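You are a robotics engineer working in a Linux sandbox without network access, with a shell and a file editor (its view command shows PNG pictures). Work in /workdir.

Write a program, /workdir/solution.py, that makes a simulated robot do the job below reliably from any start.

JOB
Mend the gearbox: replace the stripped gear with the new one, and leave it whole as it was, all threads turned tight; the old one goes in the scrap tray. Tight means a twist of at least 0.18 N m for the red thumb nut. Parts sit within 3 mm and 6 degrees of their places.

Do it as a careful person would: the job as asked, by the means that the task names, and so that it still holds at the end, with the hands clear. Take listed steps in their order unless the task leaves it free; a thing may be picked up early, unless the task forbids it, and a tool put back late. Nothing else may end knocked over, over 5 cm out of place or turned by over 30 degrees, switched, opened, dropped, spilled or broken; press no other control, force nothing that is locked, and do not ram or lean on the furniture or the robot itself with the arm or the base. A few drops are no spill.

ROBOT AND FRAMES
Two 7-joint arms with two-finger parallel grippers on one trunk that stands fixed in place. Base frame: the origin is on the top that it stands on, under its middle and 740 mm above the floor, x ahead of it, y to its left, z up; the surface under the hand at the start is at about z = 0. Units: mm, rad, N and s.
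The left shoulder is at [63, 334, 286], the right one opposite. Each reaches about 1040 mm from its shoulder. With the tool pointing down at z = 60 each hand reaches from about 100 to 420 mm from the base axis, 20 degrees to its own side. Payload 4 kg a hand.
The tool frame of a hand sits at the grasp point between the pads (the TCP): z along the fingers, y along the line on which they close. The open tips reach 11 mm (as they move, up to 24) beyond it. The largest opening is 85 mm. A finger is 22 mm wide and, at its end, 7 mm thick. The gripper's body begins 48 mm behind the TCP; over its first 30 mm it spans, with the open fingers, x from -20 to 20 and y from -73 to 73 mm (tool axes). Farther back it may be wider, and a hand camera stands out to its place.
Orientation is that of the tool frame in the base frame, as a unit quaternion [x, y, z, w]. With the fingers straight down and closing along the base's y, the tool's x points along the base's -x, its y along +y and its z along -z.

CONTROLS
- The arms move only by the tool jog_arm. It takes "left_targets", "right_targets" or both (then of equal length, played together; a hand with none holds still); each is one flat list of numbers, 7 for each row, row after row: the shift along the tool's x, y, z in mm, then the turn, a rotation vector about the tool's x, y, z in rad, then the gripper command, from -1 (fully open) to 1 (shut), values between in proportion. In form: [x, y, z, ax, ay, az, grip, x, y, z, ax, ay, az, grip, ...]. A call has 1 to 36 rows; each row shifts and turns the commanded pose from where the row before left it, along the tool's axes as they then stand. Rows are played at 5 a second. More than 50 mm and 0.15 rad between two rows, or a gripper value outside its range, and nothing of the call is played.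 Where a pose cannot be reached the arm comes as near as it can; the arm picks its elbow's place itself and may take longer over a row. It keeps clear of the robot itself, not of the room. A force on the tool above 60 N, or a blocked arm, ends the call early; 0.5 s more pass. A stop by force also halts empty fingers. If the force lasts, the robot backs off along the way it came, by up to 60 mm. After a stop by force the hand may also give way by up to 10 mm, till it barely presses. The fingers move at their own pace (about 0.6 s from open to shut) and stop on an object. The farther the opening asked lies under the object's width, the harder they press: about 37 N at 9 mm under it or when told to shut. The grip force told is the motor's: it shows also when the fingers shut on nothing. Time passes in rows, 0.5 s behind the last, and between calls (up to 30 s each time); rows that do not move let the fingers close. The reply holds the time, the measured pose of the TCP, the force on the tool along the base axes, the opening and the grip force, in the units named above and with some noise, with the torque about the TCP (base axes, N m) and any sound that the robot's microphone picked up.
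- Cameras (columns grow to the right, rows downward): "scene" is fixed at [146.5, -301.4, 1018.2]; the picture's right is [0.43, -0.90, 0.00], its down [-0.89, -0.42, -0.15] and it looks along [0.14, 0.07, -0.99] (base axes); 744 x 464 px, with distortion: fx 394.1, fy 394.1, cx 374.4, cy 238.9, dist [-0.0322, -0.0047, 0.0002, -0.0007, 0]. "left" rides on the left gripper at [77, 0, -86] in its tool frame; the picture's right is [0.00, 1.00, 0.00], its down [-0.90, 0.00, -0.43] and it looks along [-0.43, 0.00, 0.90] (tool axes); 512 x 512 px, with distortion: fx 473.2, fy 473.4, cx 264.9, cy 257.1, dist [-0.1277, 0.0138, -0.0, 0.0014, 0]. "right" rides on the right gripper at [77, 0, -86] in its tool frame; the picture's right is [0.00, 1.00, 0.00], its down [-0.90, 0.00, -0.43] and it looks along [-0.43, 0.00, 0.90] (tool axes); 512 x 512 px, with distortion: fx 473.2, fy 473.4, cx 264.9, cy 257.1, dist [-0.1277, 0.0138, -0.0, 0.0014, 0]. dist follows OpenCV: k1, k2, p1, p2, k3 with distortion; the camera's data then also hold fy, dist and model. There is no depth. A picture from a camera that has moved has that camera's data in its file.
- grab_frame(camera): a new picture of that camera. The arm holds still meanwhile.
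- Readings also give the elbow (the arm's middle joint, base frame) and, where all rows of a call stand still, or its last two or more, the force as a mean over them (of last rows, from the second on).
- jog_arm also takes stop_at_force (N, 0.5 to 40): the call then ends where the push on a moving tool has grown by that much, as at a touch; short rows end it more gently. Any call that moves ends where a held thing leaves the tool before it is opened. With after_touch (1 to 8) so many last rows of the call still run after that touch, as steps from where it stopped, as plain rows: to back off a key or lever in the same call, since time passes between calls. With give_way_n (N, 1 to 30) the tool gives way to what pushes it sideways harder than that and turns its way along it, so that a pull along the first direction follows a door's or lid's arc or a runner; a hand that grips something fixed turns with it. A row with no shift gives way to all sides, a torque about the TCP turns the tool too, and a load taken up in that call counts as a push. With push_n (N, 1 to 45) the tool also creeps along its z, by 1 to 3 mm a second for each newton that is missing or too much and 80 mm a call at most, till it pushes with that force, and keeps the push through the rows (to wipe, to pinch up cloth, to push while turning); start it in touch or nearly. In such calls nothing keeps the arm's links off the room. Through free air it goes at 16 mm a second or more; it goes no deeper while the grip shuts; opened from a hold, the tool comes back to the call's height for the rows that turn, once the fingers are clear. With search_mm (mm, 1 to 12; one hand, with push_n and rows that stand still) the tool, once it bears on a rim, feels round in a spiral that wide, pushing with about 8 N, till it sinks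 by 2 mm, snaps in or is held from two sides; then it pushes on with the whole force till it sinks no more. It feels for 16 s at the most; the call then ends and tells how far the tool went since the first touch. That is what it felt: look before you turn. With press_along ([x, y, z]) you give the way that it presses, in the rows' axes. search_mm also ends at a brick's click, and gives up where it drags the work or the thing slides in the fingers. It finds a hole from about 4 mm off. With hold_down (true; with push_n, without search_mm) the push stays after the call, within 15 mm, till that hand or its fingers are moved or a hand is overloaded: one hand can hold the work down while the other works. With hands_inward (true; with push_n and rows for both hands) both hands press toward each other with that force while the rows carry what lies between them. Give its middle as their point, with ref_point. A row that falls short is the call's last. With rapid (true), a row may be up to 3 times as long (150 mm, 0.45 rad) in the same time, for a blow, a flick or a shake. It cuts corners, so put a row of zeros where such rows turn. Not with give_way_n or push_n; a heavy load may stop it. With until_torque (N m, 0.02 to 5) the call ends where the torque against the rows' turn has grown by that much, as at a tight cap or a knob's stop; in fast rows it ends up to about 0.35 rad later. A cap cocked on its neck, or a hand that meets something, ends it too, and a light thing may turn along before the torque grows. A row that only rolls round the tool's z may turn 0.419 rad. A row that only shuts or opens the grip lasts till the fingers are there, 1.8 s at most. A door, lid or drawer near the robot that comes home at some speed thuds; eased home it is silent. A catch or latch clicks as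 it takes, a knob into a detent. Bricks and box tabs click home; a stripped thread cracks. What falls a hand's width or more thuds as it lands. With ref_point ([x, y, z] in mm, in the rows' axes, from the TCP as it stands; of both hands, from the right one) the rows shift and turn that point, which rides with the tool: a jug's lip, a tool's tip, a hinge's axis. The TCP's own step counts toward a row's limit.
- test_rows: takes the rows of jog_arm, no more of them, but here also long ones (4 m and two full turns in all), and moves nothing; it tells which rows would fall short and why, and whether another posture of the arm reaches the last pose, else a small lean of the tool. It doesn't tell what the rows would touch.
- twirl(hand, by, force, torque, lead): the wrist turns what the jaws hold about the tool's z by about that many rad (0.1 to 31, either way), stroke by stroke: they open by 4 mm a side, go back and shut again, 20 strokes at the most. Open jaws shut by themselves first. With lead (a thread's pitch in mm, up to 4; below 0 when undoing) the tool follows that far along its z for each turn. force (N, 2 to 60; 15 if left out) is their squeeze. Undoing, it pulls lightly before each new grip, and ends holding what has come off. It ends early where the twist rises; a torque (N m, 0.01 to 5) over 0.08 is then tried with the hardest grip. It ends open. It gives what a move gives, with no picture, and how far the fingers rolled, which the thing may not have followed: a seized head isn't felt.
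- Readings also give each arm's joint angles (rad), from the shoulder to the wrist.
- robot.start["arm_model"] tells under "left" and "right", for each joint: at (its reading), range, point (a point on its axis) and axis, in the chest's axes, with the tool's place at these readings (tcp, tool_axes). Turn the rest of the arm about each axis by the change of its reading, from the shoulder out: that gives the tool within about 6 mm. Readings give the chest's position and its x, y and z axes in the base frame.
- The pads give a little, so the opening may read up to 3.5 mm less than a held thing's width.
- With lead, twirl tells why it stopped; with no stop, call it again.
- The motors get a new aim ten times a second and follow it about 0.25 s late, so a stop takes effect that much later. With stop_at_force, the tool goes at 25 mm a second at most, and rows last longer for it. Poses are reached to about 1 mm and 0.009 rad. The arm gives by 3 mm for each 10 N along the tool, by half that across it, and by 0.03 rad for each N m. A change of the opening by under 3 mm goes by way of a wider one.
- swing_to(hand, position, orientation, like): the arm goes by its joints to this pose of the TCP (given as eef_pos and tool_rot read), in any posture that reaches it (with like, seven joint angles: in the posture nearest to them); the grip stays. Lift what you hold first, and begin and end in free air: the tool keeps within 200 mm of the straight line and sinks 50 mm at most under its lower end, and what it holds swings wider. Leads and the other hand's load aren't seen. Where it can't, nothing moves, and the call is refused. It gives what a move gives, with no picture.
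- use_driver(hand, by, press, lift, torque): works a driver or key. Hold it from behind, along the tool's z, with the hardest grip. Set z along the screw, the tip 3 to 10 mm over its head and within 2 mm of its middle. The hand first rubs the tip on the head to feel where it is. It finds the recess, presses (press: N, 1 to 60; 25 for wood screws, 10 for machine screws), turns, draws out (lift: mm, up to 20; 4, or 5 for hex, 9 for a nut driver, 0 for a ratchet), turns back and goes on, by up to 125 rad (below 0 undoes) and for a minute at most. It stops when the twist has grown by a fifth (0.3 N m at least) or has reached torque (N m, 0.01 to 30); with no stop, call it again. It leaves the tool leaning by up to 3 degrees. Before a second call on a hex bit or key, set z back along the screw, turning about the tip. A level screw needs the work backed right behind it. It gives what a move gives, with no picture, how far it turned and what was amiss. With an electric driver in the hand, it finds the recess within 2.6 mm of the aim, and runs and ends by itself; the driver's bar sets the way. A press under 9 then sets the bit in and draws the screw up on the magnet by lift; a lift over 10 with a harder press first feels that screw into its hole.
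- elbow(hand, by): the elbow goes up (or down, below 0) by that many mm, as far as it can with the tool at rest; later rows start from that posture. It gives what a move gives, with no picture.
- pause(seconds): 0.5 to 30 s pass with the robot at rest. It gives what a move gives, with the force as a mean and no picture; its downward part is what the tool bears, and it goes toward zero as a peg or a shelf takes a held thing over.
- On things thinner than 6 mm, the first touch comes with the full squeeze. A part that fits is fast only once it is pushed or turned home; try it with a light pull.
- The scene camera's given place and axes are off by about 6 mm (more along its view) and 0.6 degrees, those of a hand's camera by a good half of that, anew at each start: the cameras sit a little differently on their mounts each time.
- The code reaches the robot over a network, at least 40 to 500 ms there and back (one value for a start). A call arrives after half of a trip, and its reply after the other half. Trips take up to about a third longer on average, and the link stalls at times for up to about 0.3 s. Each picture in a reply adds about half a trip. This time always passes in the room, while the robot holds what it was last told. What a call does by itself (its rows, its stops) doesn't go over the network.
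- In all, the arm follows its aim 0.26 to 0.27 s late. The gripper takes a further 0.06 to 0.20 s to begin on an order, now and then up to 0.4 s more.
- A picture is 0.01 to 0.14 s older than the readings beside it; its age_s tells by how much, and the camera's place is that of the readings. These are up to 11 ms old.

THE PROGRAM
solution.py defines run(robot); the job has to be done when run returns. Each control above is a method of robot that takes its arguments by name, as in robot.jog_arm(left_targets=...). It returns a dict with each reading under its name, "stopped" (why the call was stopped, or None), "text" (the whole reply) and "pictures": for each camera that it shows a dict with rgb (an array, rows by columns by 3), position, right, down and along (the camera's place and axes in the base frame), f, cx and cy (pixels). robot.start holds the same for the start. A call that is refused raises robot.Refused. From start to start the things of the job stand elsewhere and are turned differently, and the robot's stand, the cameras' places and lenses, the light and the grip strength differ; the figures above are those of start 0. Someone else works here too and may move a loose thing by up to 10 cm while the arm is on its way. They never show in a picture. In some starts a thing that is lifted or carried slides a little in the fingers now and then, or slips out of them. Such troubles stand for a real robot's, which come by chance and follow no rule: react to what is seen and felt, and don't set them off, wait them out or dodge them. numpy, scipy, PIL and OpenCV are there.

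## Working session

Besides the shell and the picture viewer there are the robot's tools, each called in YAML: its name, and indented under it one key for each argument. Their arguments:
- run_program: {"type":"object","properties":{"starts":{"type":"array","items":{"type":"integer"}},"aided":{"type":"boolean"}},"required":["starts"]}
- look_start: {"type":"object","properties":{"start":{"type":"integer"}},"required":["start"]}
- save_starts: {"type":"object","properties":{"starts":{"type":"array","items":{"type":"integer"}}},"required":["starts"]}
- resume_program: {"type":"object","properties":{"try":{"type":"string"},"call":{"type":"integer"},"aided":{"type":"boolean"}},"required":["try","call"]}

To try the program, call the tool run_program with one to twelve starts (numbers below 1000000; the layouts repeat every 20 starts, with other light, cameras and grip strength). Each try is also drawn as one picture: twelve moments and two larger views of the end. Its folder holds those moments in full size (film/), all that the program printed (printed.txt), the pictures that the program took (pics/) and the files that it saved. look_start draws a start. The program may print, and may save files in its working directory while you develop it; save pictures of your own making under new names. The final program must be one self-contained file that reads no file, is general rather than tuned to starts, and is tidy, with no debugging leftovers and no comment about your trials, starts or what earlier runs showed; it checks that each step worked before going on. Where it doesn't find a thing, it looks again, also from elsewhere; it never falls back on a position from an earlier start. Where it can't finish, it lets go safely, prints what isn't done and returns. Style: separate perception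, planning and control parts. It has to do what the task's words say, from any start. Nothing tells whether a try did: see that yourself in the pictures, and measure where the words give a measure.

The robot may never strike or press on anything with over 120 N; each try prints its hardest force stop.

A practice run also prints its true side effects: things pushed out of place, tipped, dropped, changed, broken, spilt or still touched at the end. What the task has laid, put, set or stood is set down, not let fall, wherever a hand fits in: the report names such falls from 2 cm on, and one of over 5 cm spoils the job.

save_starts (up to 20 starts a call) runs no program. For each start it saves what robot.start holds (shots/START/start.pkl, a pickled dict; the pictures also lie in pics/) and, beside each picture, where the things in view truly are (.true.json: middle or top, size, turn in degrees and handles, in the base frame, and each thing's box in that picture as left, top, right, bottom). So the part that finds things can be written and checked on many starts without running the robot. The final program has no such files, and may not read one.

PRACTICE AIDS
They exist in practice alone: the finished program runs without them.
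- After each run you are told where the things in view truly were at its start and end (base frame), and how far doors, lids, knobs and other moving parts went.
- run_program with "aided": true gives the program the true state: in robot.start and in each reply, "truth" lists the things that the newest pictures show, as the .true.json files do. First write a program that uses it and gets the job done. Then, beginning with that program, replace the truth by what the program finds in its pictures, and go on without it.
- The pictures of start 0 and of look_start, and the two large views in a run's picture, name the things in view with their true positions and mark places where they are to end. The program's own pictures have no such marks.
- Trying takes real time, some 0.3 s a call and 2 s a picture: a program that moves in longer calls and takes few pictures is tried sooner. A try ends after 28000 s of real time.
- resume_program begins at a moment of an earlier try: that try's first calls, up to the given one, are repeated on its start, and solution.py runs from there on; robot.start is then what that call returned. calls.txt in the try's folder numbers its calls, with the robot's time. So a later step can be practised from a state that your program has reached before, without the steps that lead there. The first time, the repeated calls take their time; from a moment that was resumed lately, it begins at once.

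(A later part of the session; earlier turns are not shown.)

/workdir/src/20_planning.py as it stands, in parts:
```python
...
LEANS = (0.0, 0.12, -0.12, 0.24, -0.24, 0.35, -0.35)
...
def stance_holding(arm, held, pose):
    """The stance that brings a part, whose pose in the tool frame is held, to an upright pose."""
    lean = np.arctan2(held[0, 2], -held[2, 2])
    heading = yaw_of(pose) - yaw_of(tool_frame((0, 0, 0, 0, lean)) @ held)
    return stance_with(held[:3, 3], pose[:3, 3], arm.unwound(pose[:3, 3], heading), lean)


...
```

```bash
cd /workdir; cat src/30_control.py; cat dev/logging_wrap.py dev/oracle.py
```

```text
# ======================================================================================================
# Control
# ======================================================================================================

class Hand:
    """One arm: keeps track of the pose it was told, and plays stances as rows."""

    ROWS_PER_CALL = 36
    SHIFT, TURN_STEP, ROLL_STEP = 45.0, 0.14, 0.41

    def __init__(self, robot, side):
        self.robot, self.side = robot, side
        self.arm = Arm(robot.start["arm_model"][side], robot.start["chest position"])
        self.camera = Camera()
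        self.opening = OPEN
        self.load = self.held = self.stopped = None     # held is the load's pose in the tool frame
        self._read(robot.start)
        self._take_up(0.0)

    def _read(self, reply):
        def reading(name):
            return np.array(reply[f"{self.side}_{name}"], float)

        self.pose = rigid(reading("eef_pos"), Rotation.from_quat(reading("tool_rot")).as_rotvec())
        self.force = reading("mean force" if f"{self.side}_mean force" in reply else "ft_force")
        self.width = float(reading("gripper_width"))
        self.joints = reading("joint angles")
        self.elbow = reading("elbow")

    def _take_up(self, lean):
        """Goes on from the measured pose, after the arm has stopped short of what it was told."""
        self.aim = self.pose.copy()
        measured = np.arctan2(self.pose[2, 0], -self.pose[2, 2])
        heading = self.arm.unwound(self.pose[:2, 3], bearing(self.pose[:2, 1]) + TURN / 4, self.joints)
        self.stance = np.array([*self.pose[:3, 3], heading, lean if abs(measured - lean) < 0.02 else measured])

    @staticmethod
    def _rows(aim, steps, long_rows=False):
        """The rows for steps (stance, opening), rounded as the robot rounds them, and the aim after each."""
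        rows, aims = [], []
        for stance, opening in steps:
            step = np.linalg.inv(aim) @ tool_frame(stance)
            shift = step[:3, 3].round(1)
            turn = Rotation.from_matrix(step[:3, :3]).as_rotvec().round(3)
            if abs(turn[2]) > 0.145 and not long_rows:
                turn[:2] = shift[:2] = 0
            aim = aim @ rigid(shift, turn)
            rows += [*shift.tolist(), *turn.tolist(), round(1 - 2 * float(opening) / OPEN, 3)]
            aims.append(aim)
        return rows, aims

    def _miss(self, aim):
        """How far the hand is from an aim, where 1 is more than its give and play can account for."""
        off = np.linalg.inv(aim) @ self.pose
        return np.hypot(np.linalg.norm(off[:3, 3]) / 7, Rotation.from_matrix(off[:3, :3]).magnitude() / 0.06)

    def play(self, steps, **stop):
        """Plays steps (stance, opening). Tells whether all were played, with no stop and none falling short."""
        if np.abs(self.aim[:3] - tool_frame(self.stance)[:3]).max(axis=0) @ (50, 50, 50, 1) > 0.3:
            steps = [(self.stance, self.opening)] + steps
        for first in range(0, len(steps), self.ROWS_PER_CALL):
            part, before = steps[first:first + self.ROWS_PER_CALL], self.aim
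            rows, aims = self._rows(before, part)
            reply = self.robot.jog_arm(**{f"{self.side}_targets": rows}, **stop)
            self._read(reply)
            self.stopped = reply["stopped"]
            last = int(np.argmin([self._miss(aim) for aim in aims])) if self.stopped else len(part) - 1
            self.aim, self.stance, self.opening = aims[last], np.array(part[last][0]), part[last][1]
            if self.stopped and "row's line" in self.stopped:
                way = aims[-1][:3, 3] - before[:3, 3]
                shift = way * (way @ (self.pose[:3, 3] - self.aim[:3, 3])) / max(way @ way, 1e-9)
                self.aim, self.stance = rigid(shift) @ self.aim, self.stance + [*shift, 0, 0]
                return False
            if self.stopped or self._miss(self.aim) > 1:
                self._take_up(self.stance[4])
                return False
        return True

    def steps(self, path, opening=None, shift=SHIFT, start=None):
        start, stances = self.stance if start is None else start, []
        for end in path:
            on_the_spot = start[4] == end[4] == 0 and np.allclose(start[:3], end[:3], rtol=0, atol=(0.01, 0.01, 1))
            stances += between(start, end, shift, self.ROLL_STEP if on_the_spot else self.TURN_STEP)
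            start = end
        return [(stance, self.opening if opening is None else opening) for stance in stances]

    def move(self, *path, opening=None, shift=SHIFT, **stop):
        return self.play(self.steps(path, opening, shift), **stop)

    def travel(self, route, opening=None):
        """Follows a route, with a short rest before and after its level part so that no corner is cut."""
        up = self.steps(route[:1])
        return self.play(up + self.steps([*route[:-1], route[-2], route[-1]], opening, start=route[0]))

    def lower(self, stance, force, step=4.0):
        """Goes to the stance unless the hand meets something first; tells whether it got there."""
        return self.move(stance, shift=step, stop_at_force=force)

    def align(self, stance):
        """Goes to a stance in free air and takes out what the arm misses it by."""
        self.move(stance)
        for _ in range(3):
            miss = (self.pose - tool_frame(stance))[:3]
            if np.linalg.norm(miss[:2] @ (0, 0, 25, 1)) < 0.4 and np.abs(miss[:, :3]).max() < 0.006 and abs(miss[2, 3]) < 1:
                break
            self.aim = rigid(0.8 * miss[:, 3] + stance[:3]) @ rigid((0, 0, 0), Rotation.from_matrix(self.pose[:3, :3]).as_rotvec())
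            self.stance = np.array(stance)
            self.play([])

    def set_opening(self, opening):
        self.play([(self.stance, opening)])

    def feel(self):
        """The force on the tool at rest, as a mean."""
        self.play([(self.stance, self.opening)] * 3)
        return self.force

    def can_follow(self, path):
        """Asks the robot whether the arm can follow the stances from where it is."""
        thinned = path[:1] + path[1:-3:len(path) // 20 + 2] + path[1:][-3:]
        stances = [stance for start, end in zip([self.stance] + thinned, thinned) for stance in between(start, end, 1000, 0.9)]
        rows, _ = self._rows(self.aim, [(stance, self.opening) for stance in stances], long_rows=True)
        try:
            return "every row is in reach" in self.robot.test_rows(**{f"{self.side}_targets": rows})["text"]
        except self.robot.Refused:
            return False

    def lift_elbow(self):
        """Brings the elbow back up when rolling the hand has turned it aside."""
        if abs(self.arm.swivel(self.stance, self.elbow)) > 0.4:
            self._read(self.robot.elbow(hand=self.side, by=300))
            self._take_up(self.stance[4])

    def look(self):
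        picture = self.robot.grab_frame(camera=self.side)["pictures"][self.side]
        return View(picture, self.camera, self.pose, self.width)

    def spheres(self, opening=None):
        """The hand and its load."""
        if self.load is None:
            return hand_spheres(self.opening if opening is None else opening)
        load = self.load.kind.spheres()
        return np.vstack([hand_spheres(self.width), np.column_stack([carried(self.held, load[:, :3]), load[:, 3]])])

    @property
    def load_pose(self):
        return self.pose @ self.held

    @property
    def holding(self):
        return self.load is not None and self.width > self.load.kind.grip_width - 6


# ---- development only: logging
import pickle, time, traceback, functools
np.set_printoptions(precision=1, suppress=True, linewidth=220)
LOG=open('log.txt','w'); PICS=open('pics.pk','wb'); STATE=dict(t=0,calls=0,truth=[],tag='',job=None,real=time.time(),n=0)
def say(*a): print('%6.1f #%d'%(STATE['t'],STATE['calls']),*a,file=LOG,flush=True)
class Spy:
    def __init__(s,r): s.r=r; s.start=r.start; s.Refused=r.Refused
    def __getattr__(s,name):
        f=getattr(s.r,name)
        def call(**k):
            STATE['calls']+=1
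            rep=f(**k); STATE['t']=rep.get('t',STATE['t']); STATE['truth']=rep.get('truth',[])
            if name=='grab_frame':
                p=dict(rep['pictures'][k['camera']]); p['rgb']=cv2.imencode('.png',p['rgb'])[1]; J=STATE['job']
                h=[h for h in J.hands if h.side==k['camera']]; h=h[0] if h else None
                pickle.dump(dict(n=STATE['n'],tag=STATE['tag'],cam=k['camera'],pic=p,truth=STATE['truth'],t=STATE['t'],tool=h and h.pose,width=h and h.width,mount=h and h.camera.mount,box=J.bench.box,
                    load=h and h.load and h.load.kind.name,held=h and h.held,parts=[(q.kind.name,q.place,q.pose) for q in J.bench.parts]),PICS); PICS.flush(); STATE['n']+=1
            elif name=='test_rows':
                if 'every row' not in rep['text']: say('   test_rows:',rep['text'][:150])
            elif rep.get('stopped') or 'sound' in rep['text'] or 'short' in rep['text']:
                side='left' if 'left_targets' in k or k.get('hand')=='left' else 'right'
                say('   reply',np.array(rep[side+'_eef_pos']),'F',np.array(rep[side+'_ft_force']),'w',rep[side+'_gripper_width'],' | '.join(l for l in rep['text'].split('\n') if not l.startswith(('left_','right_','chest','t:')))[:230])
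            return rep
        return call
def brief(x):
    if isinstance(x,Hand): return x.side
    if isinstance(x,Part): return x.kind.name
    if isinstance(x,Kind): return x.name
    if isinstance(x,Option): return 'opt%s h%.2f l%.2f c%.1f'%(x.stance[:3],x.stance[3],x.stance[4],x.cost)
    if isinstance(x,np.ndarray) and x.shape==(4,4): return 'pose%s y%.1f t%.1f'%(x[:3,3],np.degrees(yaw_of(x)),np.degrees(np.arccos(min(1,abs(x[2,2])))))
    if isinstance(x,(float,np.floating)): return '%.2f'%x
    if isinstance(x,(str,int,bool,np.bool_,type(None))): return str(x)
    if isinstance(x,(list,tuple)) and len(x)<4: return '['+','.join(brief(y) for y in x)+']'
    return '.'
def trace(cls,*names):
    for name in names:
        def wrapd(f,name):
            @functools.wraps(f)
            def g(self,*a,**k):
                old=STATE['tag']; STATE['tag']=old+'/'+name+''.join(':'+x.kind.name for x in a if isinstance(x,Part))
                try: r=f(self,*a,**k)
                except Exception as e: say('  '*old.count('/')+name,*map(brief,a),'RAISED',repr(e)[:150]); raise
                finally: STATE['tag']=old
                say('  '*old.count('/')+name,*map(brief,a),'->',brief(r)); return r
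            return g
        if hasattr(cls,name): setattr(cls,name,wrapd(getattr(cls,name),name))

NAMES={NUT:'red thumb nut',COVER:'clear gearbox cover',LONG_SLEEVE:'long sleeve',SHORT_SLEEVE:'short sleeve',ORANGE_GEAR:'orange output gear',GREEN_GEAR:'green gear',NEW_GEAR:'new gear',OLD_GEAR:'stripped gear'}
OFF=np.zeros(3); SEEN={}
def true_pose(kind,near,truth=None):
    c=[t for t in (truth or STATE['truth']) if t['name']==NAMES[kind] and 'centre' in t]
    if not c: return None,None
    t=min(c,key=lambda t:np.linalg.norm(np.array(t['centre'])-near)); P=upright(*(np.array(t['centre'])+OFF-[0,0,kind.height/2]),np.radians(t['yaw']))
    return P@upright({COVER:KNOB}.get(kind,0),{OLD_GEAR:-2}.get(kind,0)),t
def first_sight(self,views):
    t=SEEN['new gear']; c=SEEN['clear gearbox cover']; OFF[:2]=np.clip(self.bench.box[:2,3]-c['centre'][:2],-2,2)
    say('box',brief(self.bench.box),'off',OFF,'main',self.main.side,'tray',brief(self.bench.tray)); return true_pose(NEW_GEAR,np.zeros(3),[t])[0]
def sight(self,view,part):
    P,t=true_pose(part.kind,part.pose[:3,3])
    if P is None: say('   NOT IN TRUTH'); return part.pose
    d=P[:3,3]-part.pose[:3,3]; say('   truth',t['centre'],t['yaw'],t['tilt'],'d',d,'dyaw %.1f'%np.degrees(wrap(yaw_of(P)-yaw_of(part.pose))), 'MOVED' if np.linalg.norm(d)>3 else '')
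    if np.linalg.norm(d[:2])>2: return upright(*P[:2,3],part.pose[2,3],yaw_of(P))
    return upright(*part.pose[:3,3],yaw_of(P)) if part.kind.teeth else part.pose
def note_hold(self,hand):
    hand.look(); P,t=true_pose(hand.load.kind,hand.load_pose[:3,3])
    if P is None: say('   NOT IN TRUTH'); return
    d=(np.linalg.inv(hand.pose)@P)[:3,3]-hand.held[:3,3]; dy=wrap(yaw_of(P)-yaw_of(hand.load_pose))
    say('   hold w',hand.width,'held',hand.held[:3,3],'d',d,'dyaw %.1f'%np.degrees(dy),'tilt',t['tilt'],'miss',hand.pose[:3,3]-hand.stance[:3],'SLID' if np.linalg.norm(d)>2.5 or t['tilt']>2 else '')
    if np.linalg.norm(d)>2.5: hand.held[:3,3]+=d
    if hand.load.kind.teeth and abs(dy)>0.025: hand.held=hand.held@upright(0,0,0,dy)
Job.first_sight,Job.sight,Job.note_hold,Job.check_hold=first_sight,sight,note_hold,note_hold
_look=Hand.look
def look(self):
    v=_look(self)
    for t in STATE['truth']:
        if 'centre' in t: SEEN.setdefault(t['name'],t)
    return v
Hand.look=look
trace(Job,'survey','activate','grasp','close_on','lift','set_down','approach_seat','insert','confirmed_span','is_attached','unscrew','screw_on','tighten','bring','sight','note_hold','check_hold','stroke')
def run(robot):
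    job=STATE['job']=Job(Spy(robot))
    for t in robot.start['truth']:
        if 'centre' in t: SEEN.setdefault(t['name'],t)
    try: job.mend(); print('done')
    except Exception as e:
        say(traceback.format_exc()); print(repr(e))
        for h in job.hands: h.look()
        job.scene()
    say('real',time.time()-STATE['real'])
```

```bash
cd /workdir; cat src/40_job.py
```

```text
# ======================================================================================================
# The job
# ======================================================================================================

class Retry(Exception):
    """A step went wrong in a way that starting it anew may mend."""


class Job:
    def __init__(self, robot):
        self.robot = robot
        self.hands = [Hand(robot, side) for side in ("left", "right")]
        self.bench = Bench([hand.arm for hand in self.hands])
        self.scene_camera = Camera()
        self.main = self.active = None
        self.views = []

    # ---------------------------------------------------------------------------------------- getting about

    def go(self, hand, options, opening=None, tries=12):
        """Takes the hand over the first of the options that the robot confirms, and gives that one."""
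        hand.lift_elbow()
        for option in islice(options, tries):
            for route in islice(routes(self.bench, hand.arm, hand.stance, option.hover, hand.spheres(opening)), 2):
                if hand.can_follow(route + [option.stance]):
                    if hand.travel(route, opening):
                        return option
                    raise Retry(f"the {hand.side} arm was stopped on its way: {hand.stopped}")
        return None

    def activate(self, hand):
        """Gets the other arm out of this one's way."""
        if self.active is not hand:
            other = self.hands[1 - self.hands.index(hand)]
            busy = [self.bench.box[:3, 3]] + [part.pose[:3, 3] for part in self.bench.parts if part.pose is not None]
            stances = resting_stances(self.bench, other.arm, busy)
            self.go(other, (Option(stance, 0) for stance in stances), OPEN, tries=30)
            self.active = hand

    def views_of(self, hand, target, distance, rolls):
        """Looks at a point from as many of the rolls as the arm can reach."""
        for stance in viewpoints(self.bench, hand.arm, target, distance, rolls):
            if self.go(hand, [Option(stance, 0)], OPEN):
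                view = hand.look()
                self.bench.map.carve(view)
                yield view

    def scene(self):
        view = View(self.robot.grab_frame(camera="scene")["pictures"]["scene"], self.scene_camera)
        self.bench.map.carve(view)
        return view

    # ---------------------------------------------------------------------------------------- the survey

    def panorama(self, hand):
        """Rolls the hand round, high over the table, and looks every way."""
        azimuth, radius, _, roll, _ = hand.arm.as_polar(hand.stance)
        radius, views = np.clip(radius, 330, 420), []
        for turned in np.copysign(1, roll) * np.linspace(2.5, -2.5, 6):
            hand.move(hand.arm.polar(azimuth, radius, HIGH, turned))
            views.append(hand.look())
            self.bench.map.carve(views[-1])
        hand.move(hand.arm.polar(azimuth, radius, HIGH))
        hand.lift_elbow()
        return views

    def survey(self):
        bench = self.bench
        views = [self.scene()] + self.panorama(self.hands[0]) + self.panorama(self.hands[1])
        bench.box = find_gearbox(views)
        if bench.box is None:
            raise Stuck("the gearbox was not found")
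        self.place_parts()
        self.main = min(self.hands, key=lambda hand: np.abs(np.linalg.norm(
            carried(bench.box, NUT_TOPS)[:, :2] - hand.arm.shoulder[:2], axis=1) - 500).max())
        self.activate(self.main)
        views.append(self.scene())
        bench.tray = find_tray(views)
        self.leave_out()
        close = self.measure_gearbox()
        self.place_parts()
        bench.tray = find_tray(views + close)
        self.new.pose = self.first_sight(views + close)
        self.leave_out()

    def place_parts(self):
        box = self.bench.box
        self.nuts = [Part(NUT, box @ upright(*stud, NUT_SEAT)) for stud in STUDS]
        others = [Part(kind, box @ upright(*seat)) for kind, seat in SEATS.items()]
        self.cover, self.long, self.short, self.orange, self.green, self.old, self.new = others
        self.bench.parts = self.nuts + others
        for part in self.bench.parts:
            part.pose = part.seat
        self.new.pose, self.new.place = None, "table"

    def leave_out(self):
        bench = self.bench
        bench.map.leave_out(Solid(bench.box, 0, half=(106, 82)), 24)
        if bench.tray is not None:
            bench.map.leave_out(Solid(bench.tray, 0, half=(TRAY[0] / 2, TRAY[1] / 2)), 24)
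        if self.new.pose is not None:
            bench.map.leave_out(Solid(self.new.pose, 0, NEW_GEAR.radius), 20)

    def measure_gearbox(self):
        """Looks at the nuts from many sides, which tells the camera's true mounting and the gearbox's place."""
        hand, bench = self.main, self.bench
        views = list(self.views_of(hand, carried(bench.box, (0, 0, 80)), 270, (-2.2, -1.1, 0, 1.1, 2.2)))
        for turn, top in enumerate(carried(bench.box, NUT_TOPS)):
            views += self.views_of(hand, top, 160, (1.9, 0.6, -0.6, -1.9)[::(-1) ** turn])
        bench.box, error = calibrate(hand.camera, views, bench.box)
        if error > 0.8:
            raise Stuck("the gearbox could not be measured")
        for view in views:
            bench.map.carve(view)
        return views

    # ---------------------------------------------------------------------------------------- taking hold

    def grasp(self, hand, part, leans):
        """Closes the fingers on the part where it stands. Gives the option that was used."""
        kind = part.kind
        for _ in range(4):
            option = self.go(hand, grips(self.bench, hand.arm, part, part.pose, leans), jaw_gap(kind))
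            if option is None:
                raise Retry(f"the {hand.side} hand has no way to the {kind.name}")
            expected, part.pose = part.pose, self.sight(hand.look(), part)
            if part.pose is None:
                raise Retry(f"the {kind.name} is not where it was")
            if np.linalg.norm(part.pose[:3, 3] - expected[:3, 3]) < 12:
                break
        options = grips(self.bench, hand.arm, part, part.pose, [option.stance[4]])
        if not options:
            raise Retry(f"there is no room to grasp the {kind.name}")
        option = min(options, key=lambda other: abs(other.stance[3] - option.stance[3]))
        self.close_on(hand, part, option)
        return option

    def close_on(self, hand, part, option):
        kind = part.kind
        hand.move(option.hover, raised(option.stance, kind.height + 15))
        hand.align(raised(option.stance, kind.height - kind.grip_height + 6))
        arrived = hand.lower(option.stance, 5)
        if arrived:
            hand.set_opening(0)
        if not arrived or abs(hand.width - kind.grip_width + 0.5) > 2.5:
            hand.set_opening(jaw_gap(kind))
            hand.move(option.hover)
            raise Retry(f"the fingers did not get hold of the {kind.name}")
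        hand.load, hand.held = part, np.linalg.inv(hand.pose) @ part.pose
        hand.held[1, 3] = 0
        self.note_hold(hand)

    def lift(self, hand, option):
        part = hand.load
        was_seated, part.place = part.place == "seat", "hand"
        lifted = hand.lower(option.hover, 14) if was_seated else hand.move(raised(option.stance, 10), option.hover)
        if not lifted:
            raise Retry(f"the {part.kind.name} did not come up: {hand.stopped}")

    def let_go(self, hand, place, option):
        part = hand.load
        seen = hand.load_pose
        part.pose = upright(*seen[:2, 3], {"table": 0, "tray": TRAY_FLOOR, "seat": part.seat[2, 3]}[place], yaw_of(seen))
        part.place, hand.load = place, None
        hand.set_opening(jaw_gap(part.kind))
        hand.move(raised(hand.stance, 10), at_height(hand.stance, option.hover[2]))

    # ---------------------------------------------------------------------------------------- setting down

    def set_down(self, hand, options, place):
        part = hand.load
        option = self.go(hand, options)
        if option is None:
            raise Retry(f"the {hand.side} hand has no way to set the {part.kind.name} down")
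        self.check_hold(hand)
        floor = TRAY_FLOOR if place == "tray" else 0
        stance = raised(hand.stance, floor - hand.load_pose[2, 3])
        hand.move(raised(stance, 42 if place == "tray" else 30))
        if hand.lower(raised(stance, 4), 4):
            hand.lower(raised(stance, -6), 2.5, step=0.7)
        self.let_go(hand, place, option)
        self.sight(hand.look(), part)

    def park(self, hand, accept=None):
        self.set_down(hand, parkings(self.bench, hand.arm, hand.load, hand.held, accept), "table")

    # ---------------------------------------------------------------------------------------- putting in

    def approach_seat(self, hand):
        """Brings the load to just over its shaft or stud, in line with it. Gives the option for its seat."""
        part = hand.load
        kind, seat = part.kind, part.seat
        if kind.teeth:
            seat = upright(*seat[:3, 3], meshing_yaw(self.bench.box, self.driver_yaw(part), kind.teeth))
        symmetry = 1 if kind is COVER else kind.teeth or 16
        option = self.go(hand, placings(self.bench, hand.arm, part, hand.held, seat, symmetry))
        if option is None:
            raise Retry(f"the {hand.side} hand has no way to put the {kind.name} in")
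        self.check_hold(hand)
        options = placings(self.bench, hand.arm, part, hand.held, seat, symmetry)
        option = min(options, key=lambda other: abs(other.stance[3] - option.stance[3]))
        hand.align(raised(option.stance, (STUD_TOP if kind in (NUT, COVER) else SHAFT_TOP) + 4 - seat[2, 3]))
        return option

    def driver_yaw(self, part):
        return {NEW_GEAR: yaw_of(self.bench.box), GREEN_GEAR: yaw_of(self.new.seat if self.new.pose is None else self.new.pose),
                ORANGE_GEAR: yaw_of(self.green.pose)}[part.kind]

    def insert(self, hand):
        part = hand.load
        option = self.approach_seat(hand)
        hand.lower(raised(option.stance, -3), 6, step=1.5)
        left = hand.load_pose[2, 3] - part.seat[2, 3]
        if left > 1.5:
            raise Stuck(f"the {part.kind.name} stopped {left:.1f} mm short of its seat")
        self.let_go(hand, "seat", option)
        self.sight(hand.look(), part)

    # ---------------------------------------------------------------------------------------- the nuts

    def nut_stance(self, nut, heading, lean, height):
        return grip_stance(NUT, upright(*nut.seat[:2, 3], height), heading, lean)

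    def nut_leans(self, hand, nut):
        """The leans with which the hand can work a nut, the best first, each with its span of headings."""
        spans = {lean: turning_range(self.bench, hand.arm, nut, lambda heading: self.nut_stance(nut, heading, lean, NUT_SEAT))
                 for lean in LEANS}
        return sorted(((lean, span) for lean, span in spans.items() if span[1] - span[0] > 0.7),
                      key=lambda item: (item[1][0] - item[1][1]) * (1.6 if item[0] == 0 else 1 - abs(item[0])))

    def arc(self, nut, start, end, lean, height, climb=0.0):
        count = int(abs(end - start) / (0.4 if lean == 0 else 0.135)) + 1
        return [self.nut_stance(nut, start + (end - start) * share, lean, height + climb * share)
                for share in np.arange(1, count + 1) / count]

    def confirmed_span(self, hand, nut, lean, span):
        """Narrows the span to what the robot confirms; the hand is over the nut."""
        middle, ends = np.clip(hand.stance[3], *span), []
        for end in span:
            for share in (1, 0.85, 0.7, 0.55, 0.4, 0.2, 0):
                heading = middle + (end - middle) * share
                if hand.can_follow([self.nut_stance(nut, middle, lean, NUT_SEAT + 4)] + self.arc(nut, middle, heading, lean, NUT_SEAT + 4)):
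                    break
            ends.append(heading if share == 1 else middle + (heading - middle) * 0.9)
        return ends

    def stroke(self, hand, nut, start, end, height, **stop):
        """Opens, goes back to start, shuts, and turns the nut along its thread. Gives the angle it turned by."""
        lean = hand.stance[4]
        back = self.arc(nut, hand.stance[3], start, lean, height)
        steps = [(hand.stance, jaw_gap(NUT))] + hand.steps(back, jaw_gap(NUT))
        if not hand.play(steps + [(back[-1], 0)]) or not hand.holding:
            raise Retry("the fingers did not get hold of the nut")
        hand.move(*self.arc(nut, start, end, lean, height, (end - start) / TURN * PITCH), **stop)
        return hand.stance[3] - start

    def is_attached(self, hand):
        """Tries the held nut with a light pull."""
        start = hand.stance
        hand.move(raised(start, 3.5))
        attached = hand.feel()[2] - self.free_force[2] < -2.5
        hand.move(start)
        return attached

    def unscrew(self, nut):
        hand = self.main
        lean, span = self.nut_leans(hand, nut)[0]
        option = self.go(hand, [Option(self.nut_stance(nut, heading, lean, NUT_SEAT), 40)
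                                for heading in np.mean(span) + np.array([0, 0.3, -0.3])], jaw_gap(NUT))
        self.free_force = hand.feel()
        low, high = self.confirmed_span(hand, nut, lean, span)
        self.close_on(hand, nut, option)
        turned = 0.0
        while turned < 26 or self.is_attached(hand):
            if turned > 70:
                raise Stuck("a nut does not come off")
            turned += self.stroke(hand, nut, low, high, NUT_SEAT + turned / TURN * PITCH)
        hand.held = np.linalg.inv(hand.pose) @ upright(*nut.seat[:2, 3], NUT_SEAT + min(turned / TURN * PITCH, 6))
        self.note_hold(hand)
        self.lift(hand, Option(hand.stance, 30))

    def screw_on(self, nut):
        hand = self.main
        lean, span = self.nut_leans(hand, nut)[0]
        self.lift(hand, self.grasp(hand, nut, [lean]))
        option = self.go(hand, [Option(self.nut_stance(nut, heading, lean, NUT_SEAT), 30)
                                for heading in np.mean(span) + np.array([0, 0.3, -0.3])])
        low, high = self.confirmed_span(hand, nut, lean, span)
        hand.move(*self.arc(nut, hand.stance[3], high, lean, NUT_SEAT + 30))
        self.check_hold(hand)

        def carrying(heading, height):
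            return stance_with(hand.held[:3, 3], (*nut.seat[:2, 3], height), heading, lean)

        hand.align(carrying(high, STUD_TOP + 4))
        self.free_force = hand.feel()
        if hand.lower(carrying(high, STUD_TOP - 6), 3, step=0.7):
            raise Retry("the nut did not meet its stud")
        height = hand.load_pose[2, 3]
        hand.move(carrying(high, height - 1.5))
        for _ in range(4):
            hand.move(*[carrying(heading, height - 1.5 - (high - heading) / TURN * PITCH)
                        for heading in np.linspace(high, low, int((high - low) / 0.135) + 2)[1:]], until_torque=0.15)
            turned = high - hand.stance[3]
            hand.move(raised(hand.stance, 1.5))
            if self.is_attached(hand):
                break
            hand.move(*[carrying(heading, height - 1.5) for heading in np.linspace(low, high, int((high - low) / 0.135) + 2)])
        else:
            raise Retry("the nut did not take the thread")
        while not hand.stopped:
            if turned > 70:
                raise Stuck("a nut does not get tight")
            turned -= self.stroke(hand, nut, high, low, max(height - turned / TURN * PITCH, NUT_SEAT), until_torque=0.12)
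        self.tighten(hand, nut, low, high)
        self.let_go(hand, "seat", option)
        self.sight(hand.look(), nut)

    def tighten(self, hand, nut, low, high):
        lean, start = hand.stance[4], min((low + high) / 2 + 0.35, high)
        for _ in range(4):
            self.stroke(hand, nut, start, start, NUT_SEAT)
            hand.move(*[self.nut_stance(nut, start - 0.02 * i, lean, NUT_SEAT) for i in range(1, 35)], until_torque=0.42)
            if hand.stopped and start - hand.stance[3] < 0.2:
                return

    # ---------------------------------------------------------------------------------------- moving parts

    def leans_for(self, hand, part, pose):
        """The leans with which the hand can hold the part at a pose."""
        return {option.stance[4] for option in grips(self.bench, hand.arm, part, pose) if option.cost < 8}

    def tray_spots(self):
        return [self.bench.tray @ upright(x, y, TRAY_FLOOR) for x, y in ((0, 0), (18, 0), (-18, 0), (0, 10), (0, -10))]

    def leans_at_goal(self, hand, part, goal):
        if goal == "tray":
            return set().union(*(self.leans_for(hand, part, spot) for spot in self.tray_spots()[:3]))
        if goal == "seat":
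            if hand is not self.main:
                return set()
            return {self.nut_leans(hand, part)[0][0]} if part.kind is NUT else self.leans_for(hand, part, part.seat)
        return set(LEANS)

    def bring(self, part, goal):
        """Brings a part to its seat, the tray or the table; by way of the table if no one grip serves both ends."""
        hands = sorted(self.hands, key=lambda hand: hand is not self.main)
        while part.place != goal:
            takers = [(hand, self.leans_for(hand, part, part.pose)) for hand in hands[:1 if part.place == "seat" else 2]]
            givers = [(hand, self.leans_at_goal(hand, part, goal)) for hand in hands]
            direct = [(hand, leans & ends) for (hand, leans), (_, ends) in zip(takers, givers) if leans & ends]
            hand, leans = next((item for item in direct + takers if item[1]), (None, None))
            if hand is None or not any(ends for _, ends in givers):
                raise Stuck(f"no hand can bring the {part.kind.name} to the {goal}")
            self.activate(hand)
            if part.kind is NUT and part.place == "seat":
                self.unscrew(part)
            elif part.kind is NUT and direct and goal == "seat":
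                self.screw_on(part)
                continue
            else:
                self.lift(hand, self.grasp(hand, part, sorted(leans)))
            if goal == "table":
                self.park(hand)
            elif not direct:
                giver, ends = next(item for item in givers if item[1])
                self.park(hand, lambda spot: self.leans_for(giver, part, spot) & ends)
            elif goal == "tray":
                self.set_down(hand, (option for spot in self.tray_spots() for option in
                                     placings(self.bench, hand.arm, part, hand.held, spot, 12)[:4]), "tray")
            else:
                self.insert(hand)

    def mend(self):
        self.survey()
        for part in self.nuts + [self.cover, self.long, self.short, self.orange, self.green]:
            self.bring(part, "table")
        self.bring(self.old, "tray")
        for part in [self.new, self.green, self.orange, self.long, self.short, self.cover] + self.nuts:
            self.bring(part, "seat")
```

```bash
cd /workdir; cat dev/build.py; cat dev/load.py; cat dev/fake.py; cat src/*.py dev/logging_wrap.py dev/oracle.py > solution.py; python3 -c "import ast;ast.parse(open('solution.py').read())"; df -h /workdir | tail -1; ls runs; cat shots/0/*.true.json | head -50; ls shots/0
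```

```text
import glob
def source(*extra):
    return ''.join(open(f).read() for f in sorted(glob.glob('/workdir/src/*.py'))+list(extra))
import pickle, cv2, numpy as np
def load(n):
    d=pickle.load(open(f'/workdir/data/survey/{n}.pkl','rb'))
    for p in d['pics']: p['pic']['rgb']=cv2.imdecode(p['pic']['rgb'],1)
    d['start']=pickle.load(open(f'/workdir/shots/{n}/start.pkl','rb'))
    return d
ALL=[0,1,4,5,6,7,8,9,10,11,13,16]
def sheet(imgs,cols,scale,out):
    imgs=[cv2.resize(i,None,fx=scale,fy=scale,interpolation=cv2.INTER_AREA if scale<1 else cv2.INTER_CUBIC) for i in imgs]
    h=max(i.shape[0] for i in imgs); w=max(i.shape[1] for i in imgs); rows=-(-len(imgs)//cols)
    S=np.zeros((rows*h,cols*w,3),np.uint8)
    for k,i in enumerate(imgs):
        if i.ndim==2: i=np.dstack([i]*3)
        S[k//cols*h:k//cols*h+i.shape[0],k%cols*w:k%cols*w+i.shape[1]]=i
    cv2.imwrite(out,S[...,::-1])
def ortho(v,pose,z,hx,hy,ppm,grid=10,gain=1.4):
    xs=np.arange(-hx,hx,1/ppm); ys=np.arange(hy,-hy,-1/ppm); X,Y=np.meshgrid(xs,ys)
    P=np.dstack([X,Y,np.full_like(X,z)])@pose[:3,:3].T+pose[:3,3]; px=v.project(P).astype(np.float32)
    im=np.clip(cv2.remap(v.image,px[...,0],px[...,1],cv2.INTER_CUBIC)*gain,0,255).astype(np.uint8)
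    if grid:
        for x in np.arange(-(hx//grid)*grid,hx,grid):
            for y in np.arange(-(hy//grid)*grid,hy,grid):
                cv2.circle(im,(int(round((x+hx)*ppm)),int(round((hy-y)*ppm))),2 if x%50==0 and y%50==0 else 1,(255,255,0) if x%50==0 and y%50==0 else (0,255,0),-1)
    return im
from S import *; from load import load,ALL,sheet
import sys,time,pickle,traceback,os
class Fake:
    class Refused(Exception): pass
    def __init__(s,start):
        s.start=start; s.t=0; s.pose={k:rigid(start[k+'_eef_pos'],Rotation.from_quat(start[k+'_tool_rot']).as_rotvec()) for k in ('left','right')}
        s.w={'left':85.,'right':85.}; s.job=None; s.trail=[]; s.turn=0; s.last=None
    def rep(s,stopped=None,fz=0):
        r=dict(stopped=stopped,text='',t=s.t)
        for h in s.job.hands:
            k=h.side; P=s.pose[k]; st=np.array([*P[:3,3],bearing(P[:2,1])+TURN/4,np.arctan2(P[2,0],-P[2,2])]); wr=h.arm.wrist(st); al=wr-h.arm.shoulder
            up=np.cross(al,np.cross(UP,al)); roll=wrap(st[3]-h.arm.azimuth(st))
            r.update({k+'_eef_pos':P[:3,3].copy(),k+'_tool_rot':Rotation.from_matrix(P[:3,:3]).as_quat(),k+'_ft_force':[0,0,fz],k+'_gripper_width':s.w[k],k+'_joint angles':[0]*6+[roll*h.arm.roll_sign],k+'_elbow':h.arm.shoulder+al/2+200*up/np.linalg.norm(up)})
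        return r
    def jog_arm(s,left_targets=None,right_targets=None,stop_at_force=None,until_torque=None,**k):
        side='left' if left_targets else 'right'; rows=np.reshape(left_targets or right_targets,(-1,7)); h=[h for h in s.job.hands if h.side==side][0]
        assert len(rows)<=36; s.t+=.8
        if np.abs(rows[:,2]).max()>.5: s.pull=rows[:,2].min()<-2.5 and rows[:,2].min()>-4
        for r in rows:
            if np.linalg.norm(r[:3])>50 or (np.linalg.norm(r[3:6])>.15 and (np.abs(r[[0,1,3,4]]).max()>0 or abs(r[5])>.419)): raise s.Refused(str(r))
        for r in rows:
            P0=s.pose[side]; P=P0@rigid(r[:3],r[3:6]); s.t+=max(.2,np.linalg.norm(r[:3])/25 if stop_at_force else 0)
            w=(1-r[6])/2*85; near=min((p for p in s.job.bench.parts if p.pose is not None),key=lambda p:np.linalg.norm(carried(p.pose,(0,0,p.kind.grip_height))-carried(P,(0,0,24))),default=Part(NUT))
            s.w[side]=max(w,(h.load or near).kind.grip_width)
            if h.load and stop_at_force and P[2,3]<P0[2,3]:
                L=P@h.held; onseat=np.linalg.norm(L[:2,3]-h.load.seat[:2,3])<2; T=s.job.bench.tray
                floor=(79 if h.load.kind is NUT else h.load.seat[2,3]) if onseat else 4 if np.linalg.norm(L[:2,3]-T[:2,3])<40 else 0
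                if L[2,3]<floor: P[2,3]+=floor-L[2,3]; s.pose[side]=P; s.turn=0; return s.rep("row's line")
            if h.load and h.load.kind is NUT and r[6]==1 and np.linalg.norm((P@h.held)[:2,3]-h.load.seat[:2,3])<2 and P[2,3]<115:
                if h.load.place=='seat':
                    if s.last is not h.load: s.turn=0; s.last=h.load
                    s.turn-=r[5]
                else:
                    s.turn+=r[5]
                    if until_torque and s.turn>35: s.pose[side]=P; return s.rep('torque')
            s.pose[side]=P; s.trail.append(P[:3,3].copy())
        att=h.load and h.load.kind is NUT and P[2,3]<118 and r[6]==1 and len(rows)==3 and s.pull and ((s.turn<34) if h.load.place=='seat' else s.turn>1)
        return s.rep(None,-6 if att else 0)
    def test_rows(s,left_targets=None,right_targets=None):
        assert len(left_targets or right_targets)<=36*7,len(left_targets or right_targets)/7
        return dict(text='every row is in reach')
    def elbow(s,**k): return s.rep()
def dry(n):
    d=load(n); F=Fake(d['start']); J=F.job=Job(F); B=J.bench; H={h.side:h for h in J.hands}
    cams={'scene':J.scene_camera,**{k:h.camera for k,h in H.items()}}
    vs=[View(p['pic'],cams[p['cam']],p['tool'],p['width']) for p in d['pics']]; vs[12:12]=[View(d['start']['pictures']['scene'],cams['scene'])]
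    sc=iter(vs[12:14]); 
    def scene(): v=next(sc); B.map.carve(v); return v
    def pano(h):
        r=vs[:6] if h.side=='left' else vs[6:12]
        for v in r: B.map.carve(v)
        az,rad=h.arm.as_polar(h.stance)[:2]; h.move(h.arm.polar(az,np.clip(rad,330,420),HIGH)); return r
    J.scene,J.panorama=scene,pano; cnt=[0]
    def look(): cnt[0]+=1; return vs[14+cnt[0]%len(vs[14:])]
    for h in J.hands: h.look=look
    g=d['truth']['new gear']; J.first_sight=lambda v:upright(*g['centre'][:2],0,np.radians(g['yaw']))
    J.sight=lambda v,p:p.pose; J.note_hold=J.check_hold=lambda h:None
    marks=[]; lg=J.let_go; co=J.close_on; log=[]
    def let_go(h,place,o): p=h.load; lg(h,place,o); marks.append(p.kind.solids(p.pose)); log.append('>%s%.1f/%.2f'%(place[:2],h.arm.as_polar(o.stance)[3],o.stance[4]))
    def close_on(h,p,o): co(h,p,o); log.append('| %s %s r%.1f c%.1f'%(p.kind.name[:3],h.side[0],h.arm.as_polar(o.stance)[3],o.cost))
    J.let_go,J.close_on=let_go,close_on; t0=time.time()
    try: J.mend()
    except Exception: traceback.print_exc(limit=-3)
    print(n,J.main.side,'views',cnt[0],'sim %.0f cpu %.0f'%(F.t,time.time()-t0),' '.join(log))
    k=5; im=cv2.resize(cv2.applyColorMap((B.map.height/288*255).astype(np.uint8),cv2.COLORMAP_BONE),None,fx=k,fy=k,interpolation=0)
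    X=np.moveaxis(np.indices(im.shape[:2]),0,-1)/k*8+B.map.CORNER-4
    for sol in B.solids()+sum(marks,[]): im[np.abs(sol.flat_distance(X))<1.5]=(255,200,0)
    tr=((np.array(F.trail)[:,1::-1]-B.map.CORNER[::-1]+4)/8*k).astype(np.int32)
    for a,b in zip(tr,tr[1:]):
        if np.linalg.norm(a-b)<40: cv2.line(im,tuple(a.tolist()),tuple(b.tolist()),(0,200,0),1)
    return im[::-1,::-1][100:,150:-150]
if __name__=='__main__':
    ims=[dry(int(n)) for n in sys.argv[2:]]; sheet(ims,2,0.85,sys.argv[1])
/dev/vda        252G  1.9G   80G   3% /
002_start7
003_start7
005_start17
006_start17
007_start17
007_start18
008_start17
008_start18
008_start19
008_start2
008_start8
009_start17
010_start0
010_start1
010_start2
010_start3
010_start4
010_start5
010_start6
010_start7
010_start8
010_start9
011_start4
011_start7
012_start0
012_start1
012_start10
012_start11
012_start13
012_start16
012_start5
012_start6
012_start8
012_start9
pics
start.pklcat: 'shots/0/*.true.json': No such file or directory
```

View /workdir/dev/a.png

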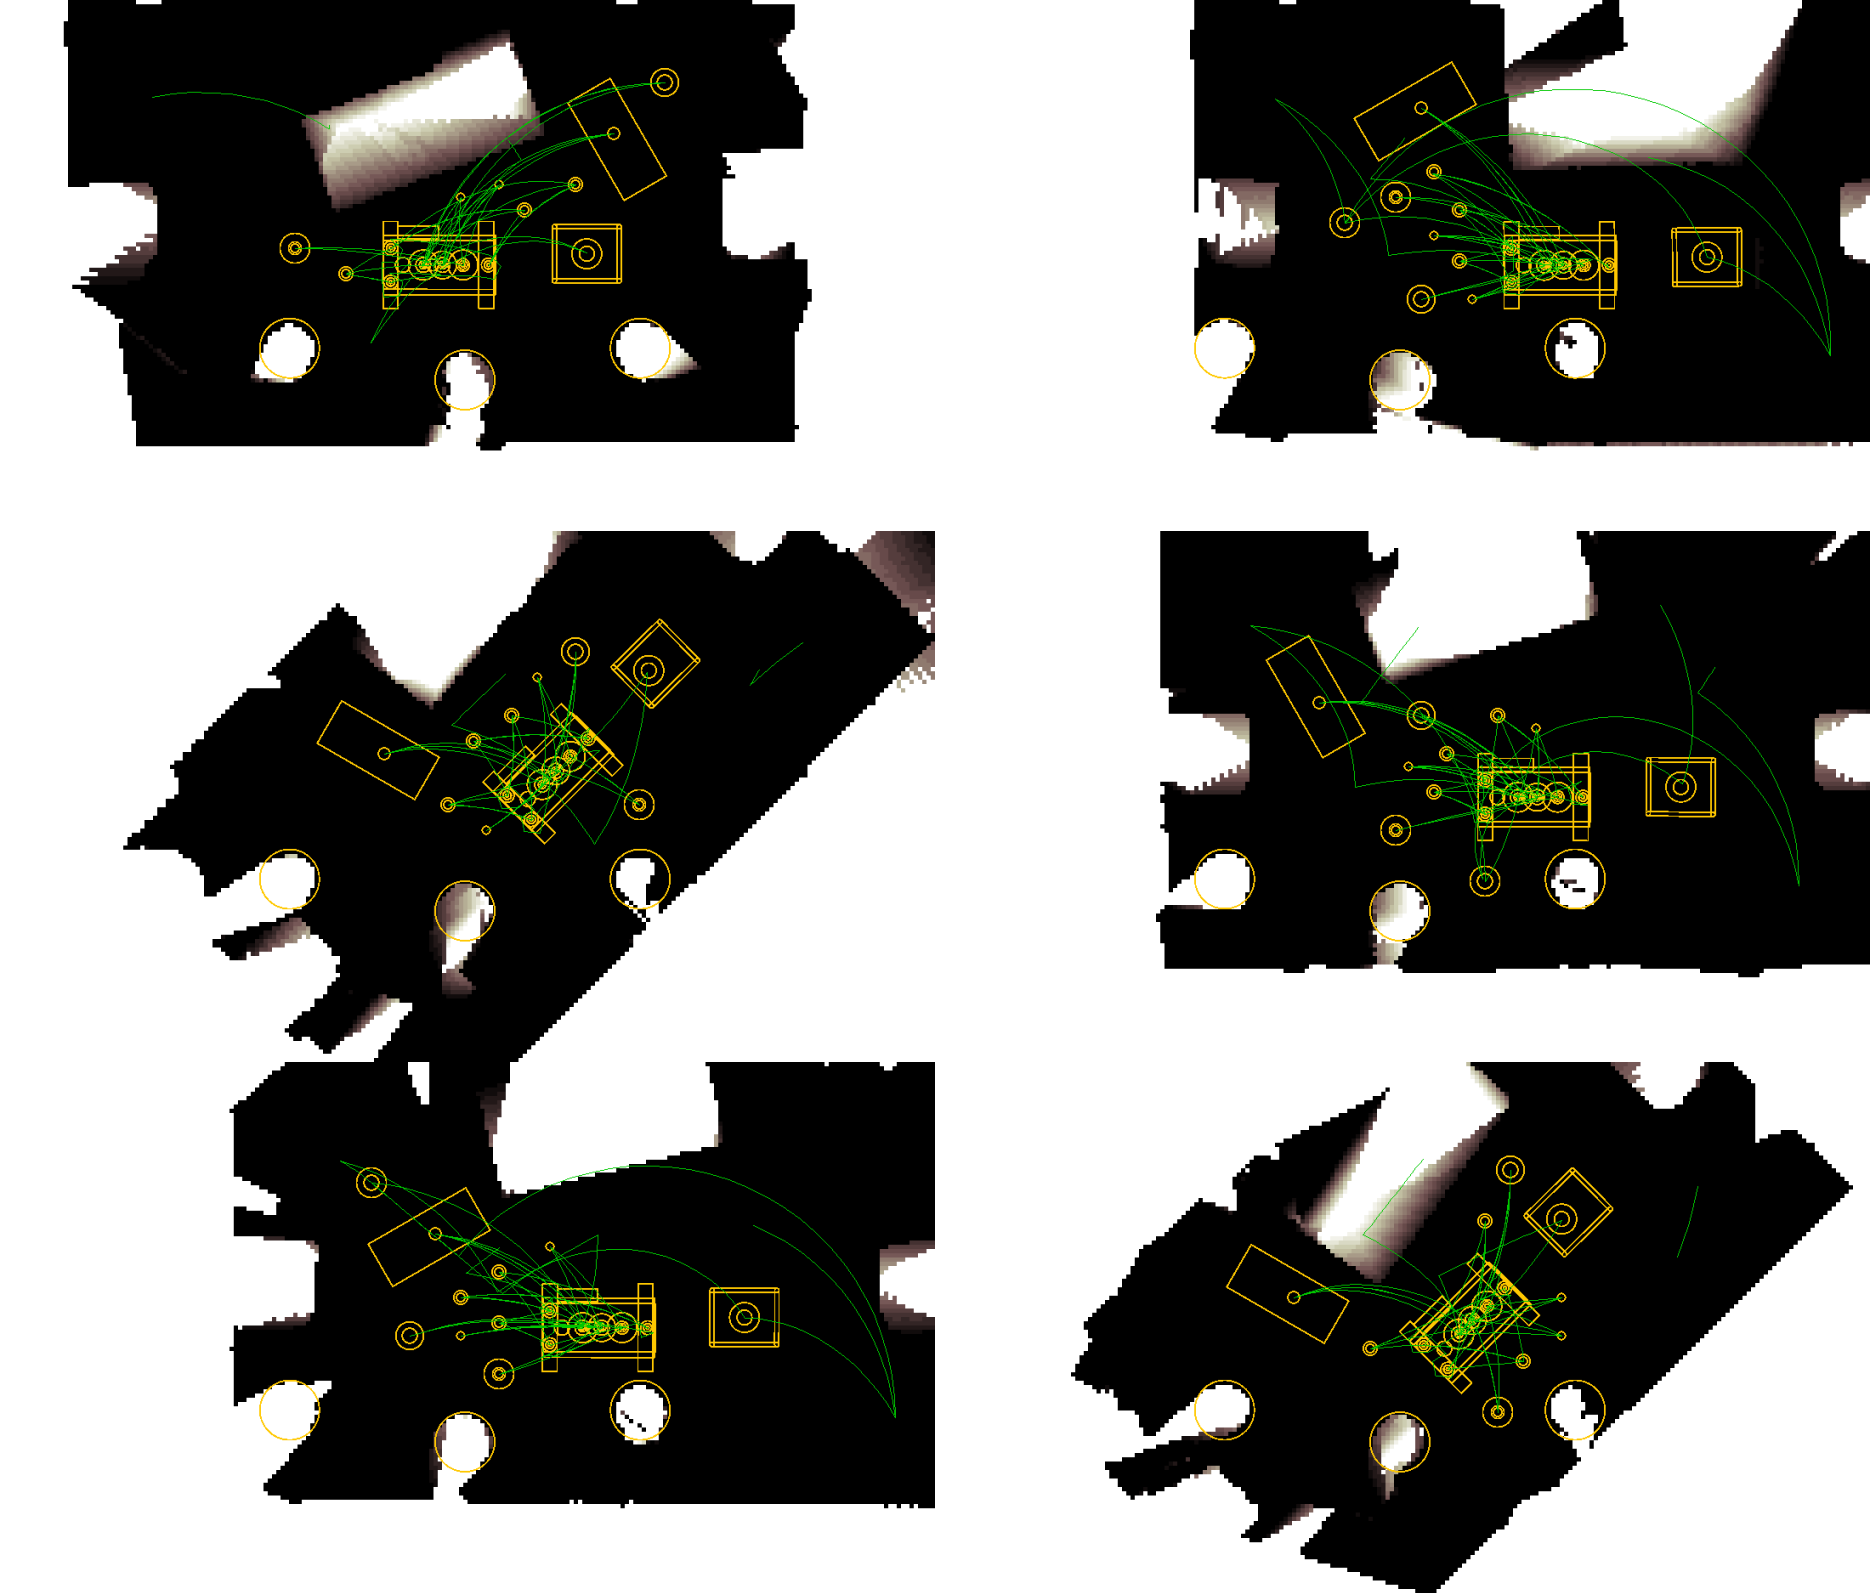

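```bash
cd /workdir; python3 - <<'E'
import re
p='src/20_planning.py'; s=open(p).read()
s=s.replace("""    lean = np.arctan2(held[0, 2], -held[2, 2])
    heading =""","""    lean = np.arctan2(held[0, 2], -held[2, 2])
    lean = next((usual for usual in LEANS if abs(usual - lean) < 0.015), lean)
    heading =""")
open(p,'w').write(s)
E
cat > dev/mk.sh <<'E'
#!/bin/bash
cd /workdir; cat src/*.py dev/logging_wrap.py "$@" > solution.py; python3 -c "import ast;ast.parse(open('solution.py').read())" && wc -l solution.py
E
chmod +x dev/mk.sh; dev/mk.sh dev/oracle.py
```

```text
1454 solution.py
```

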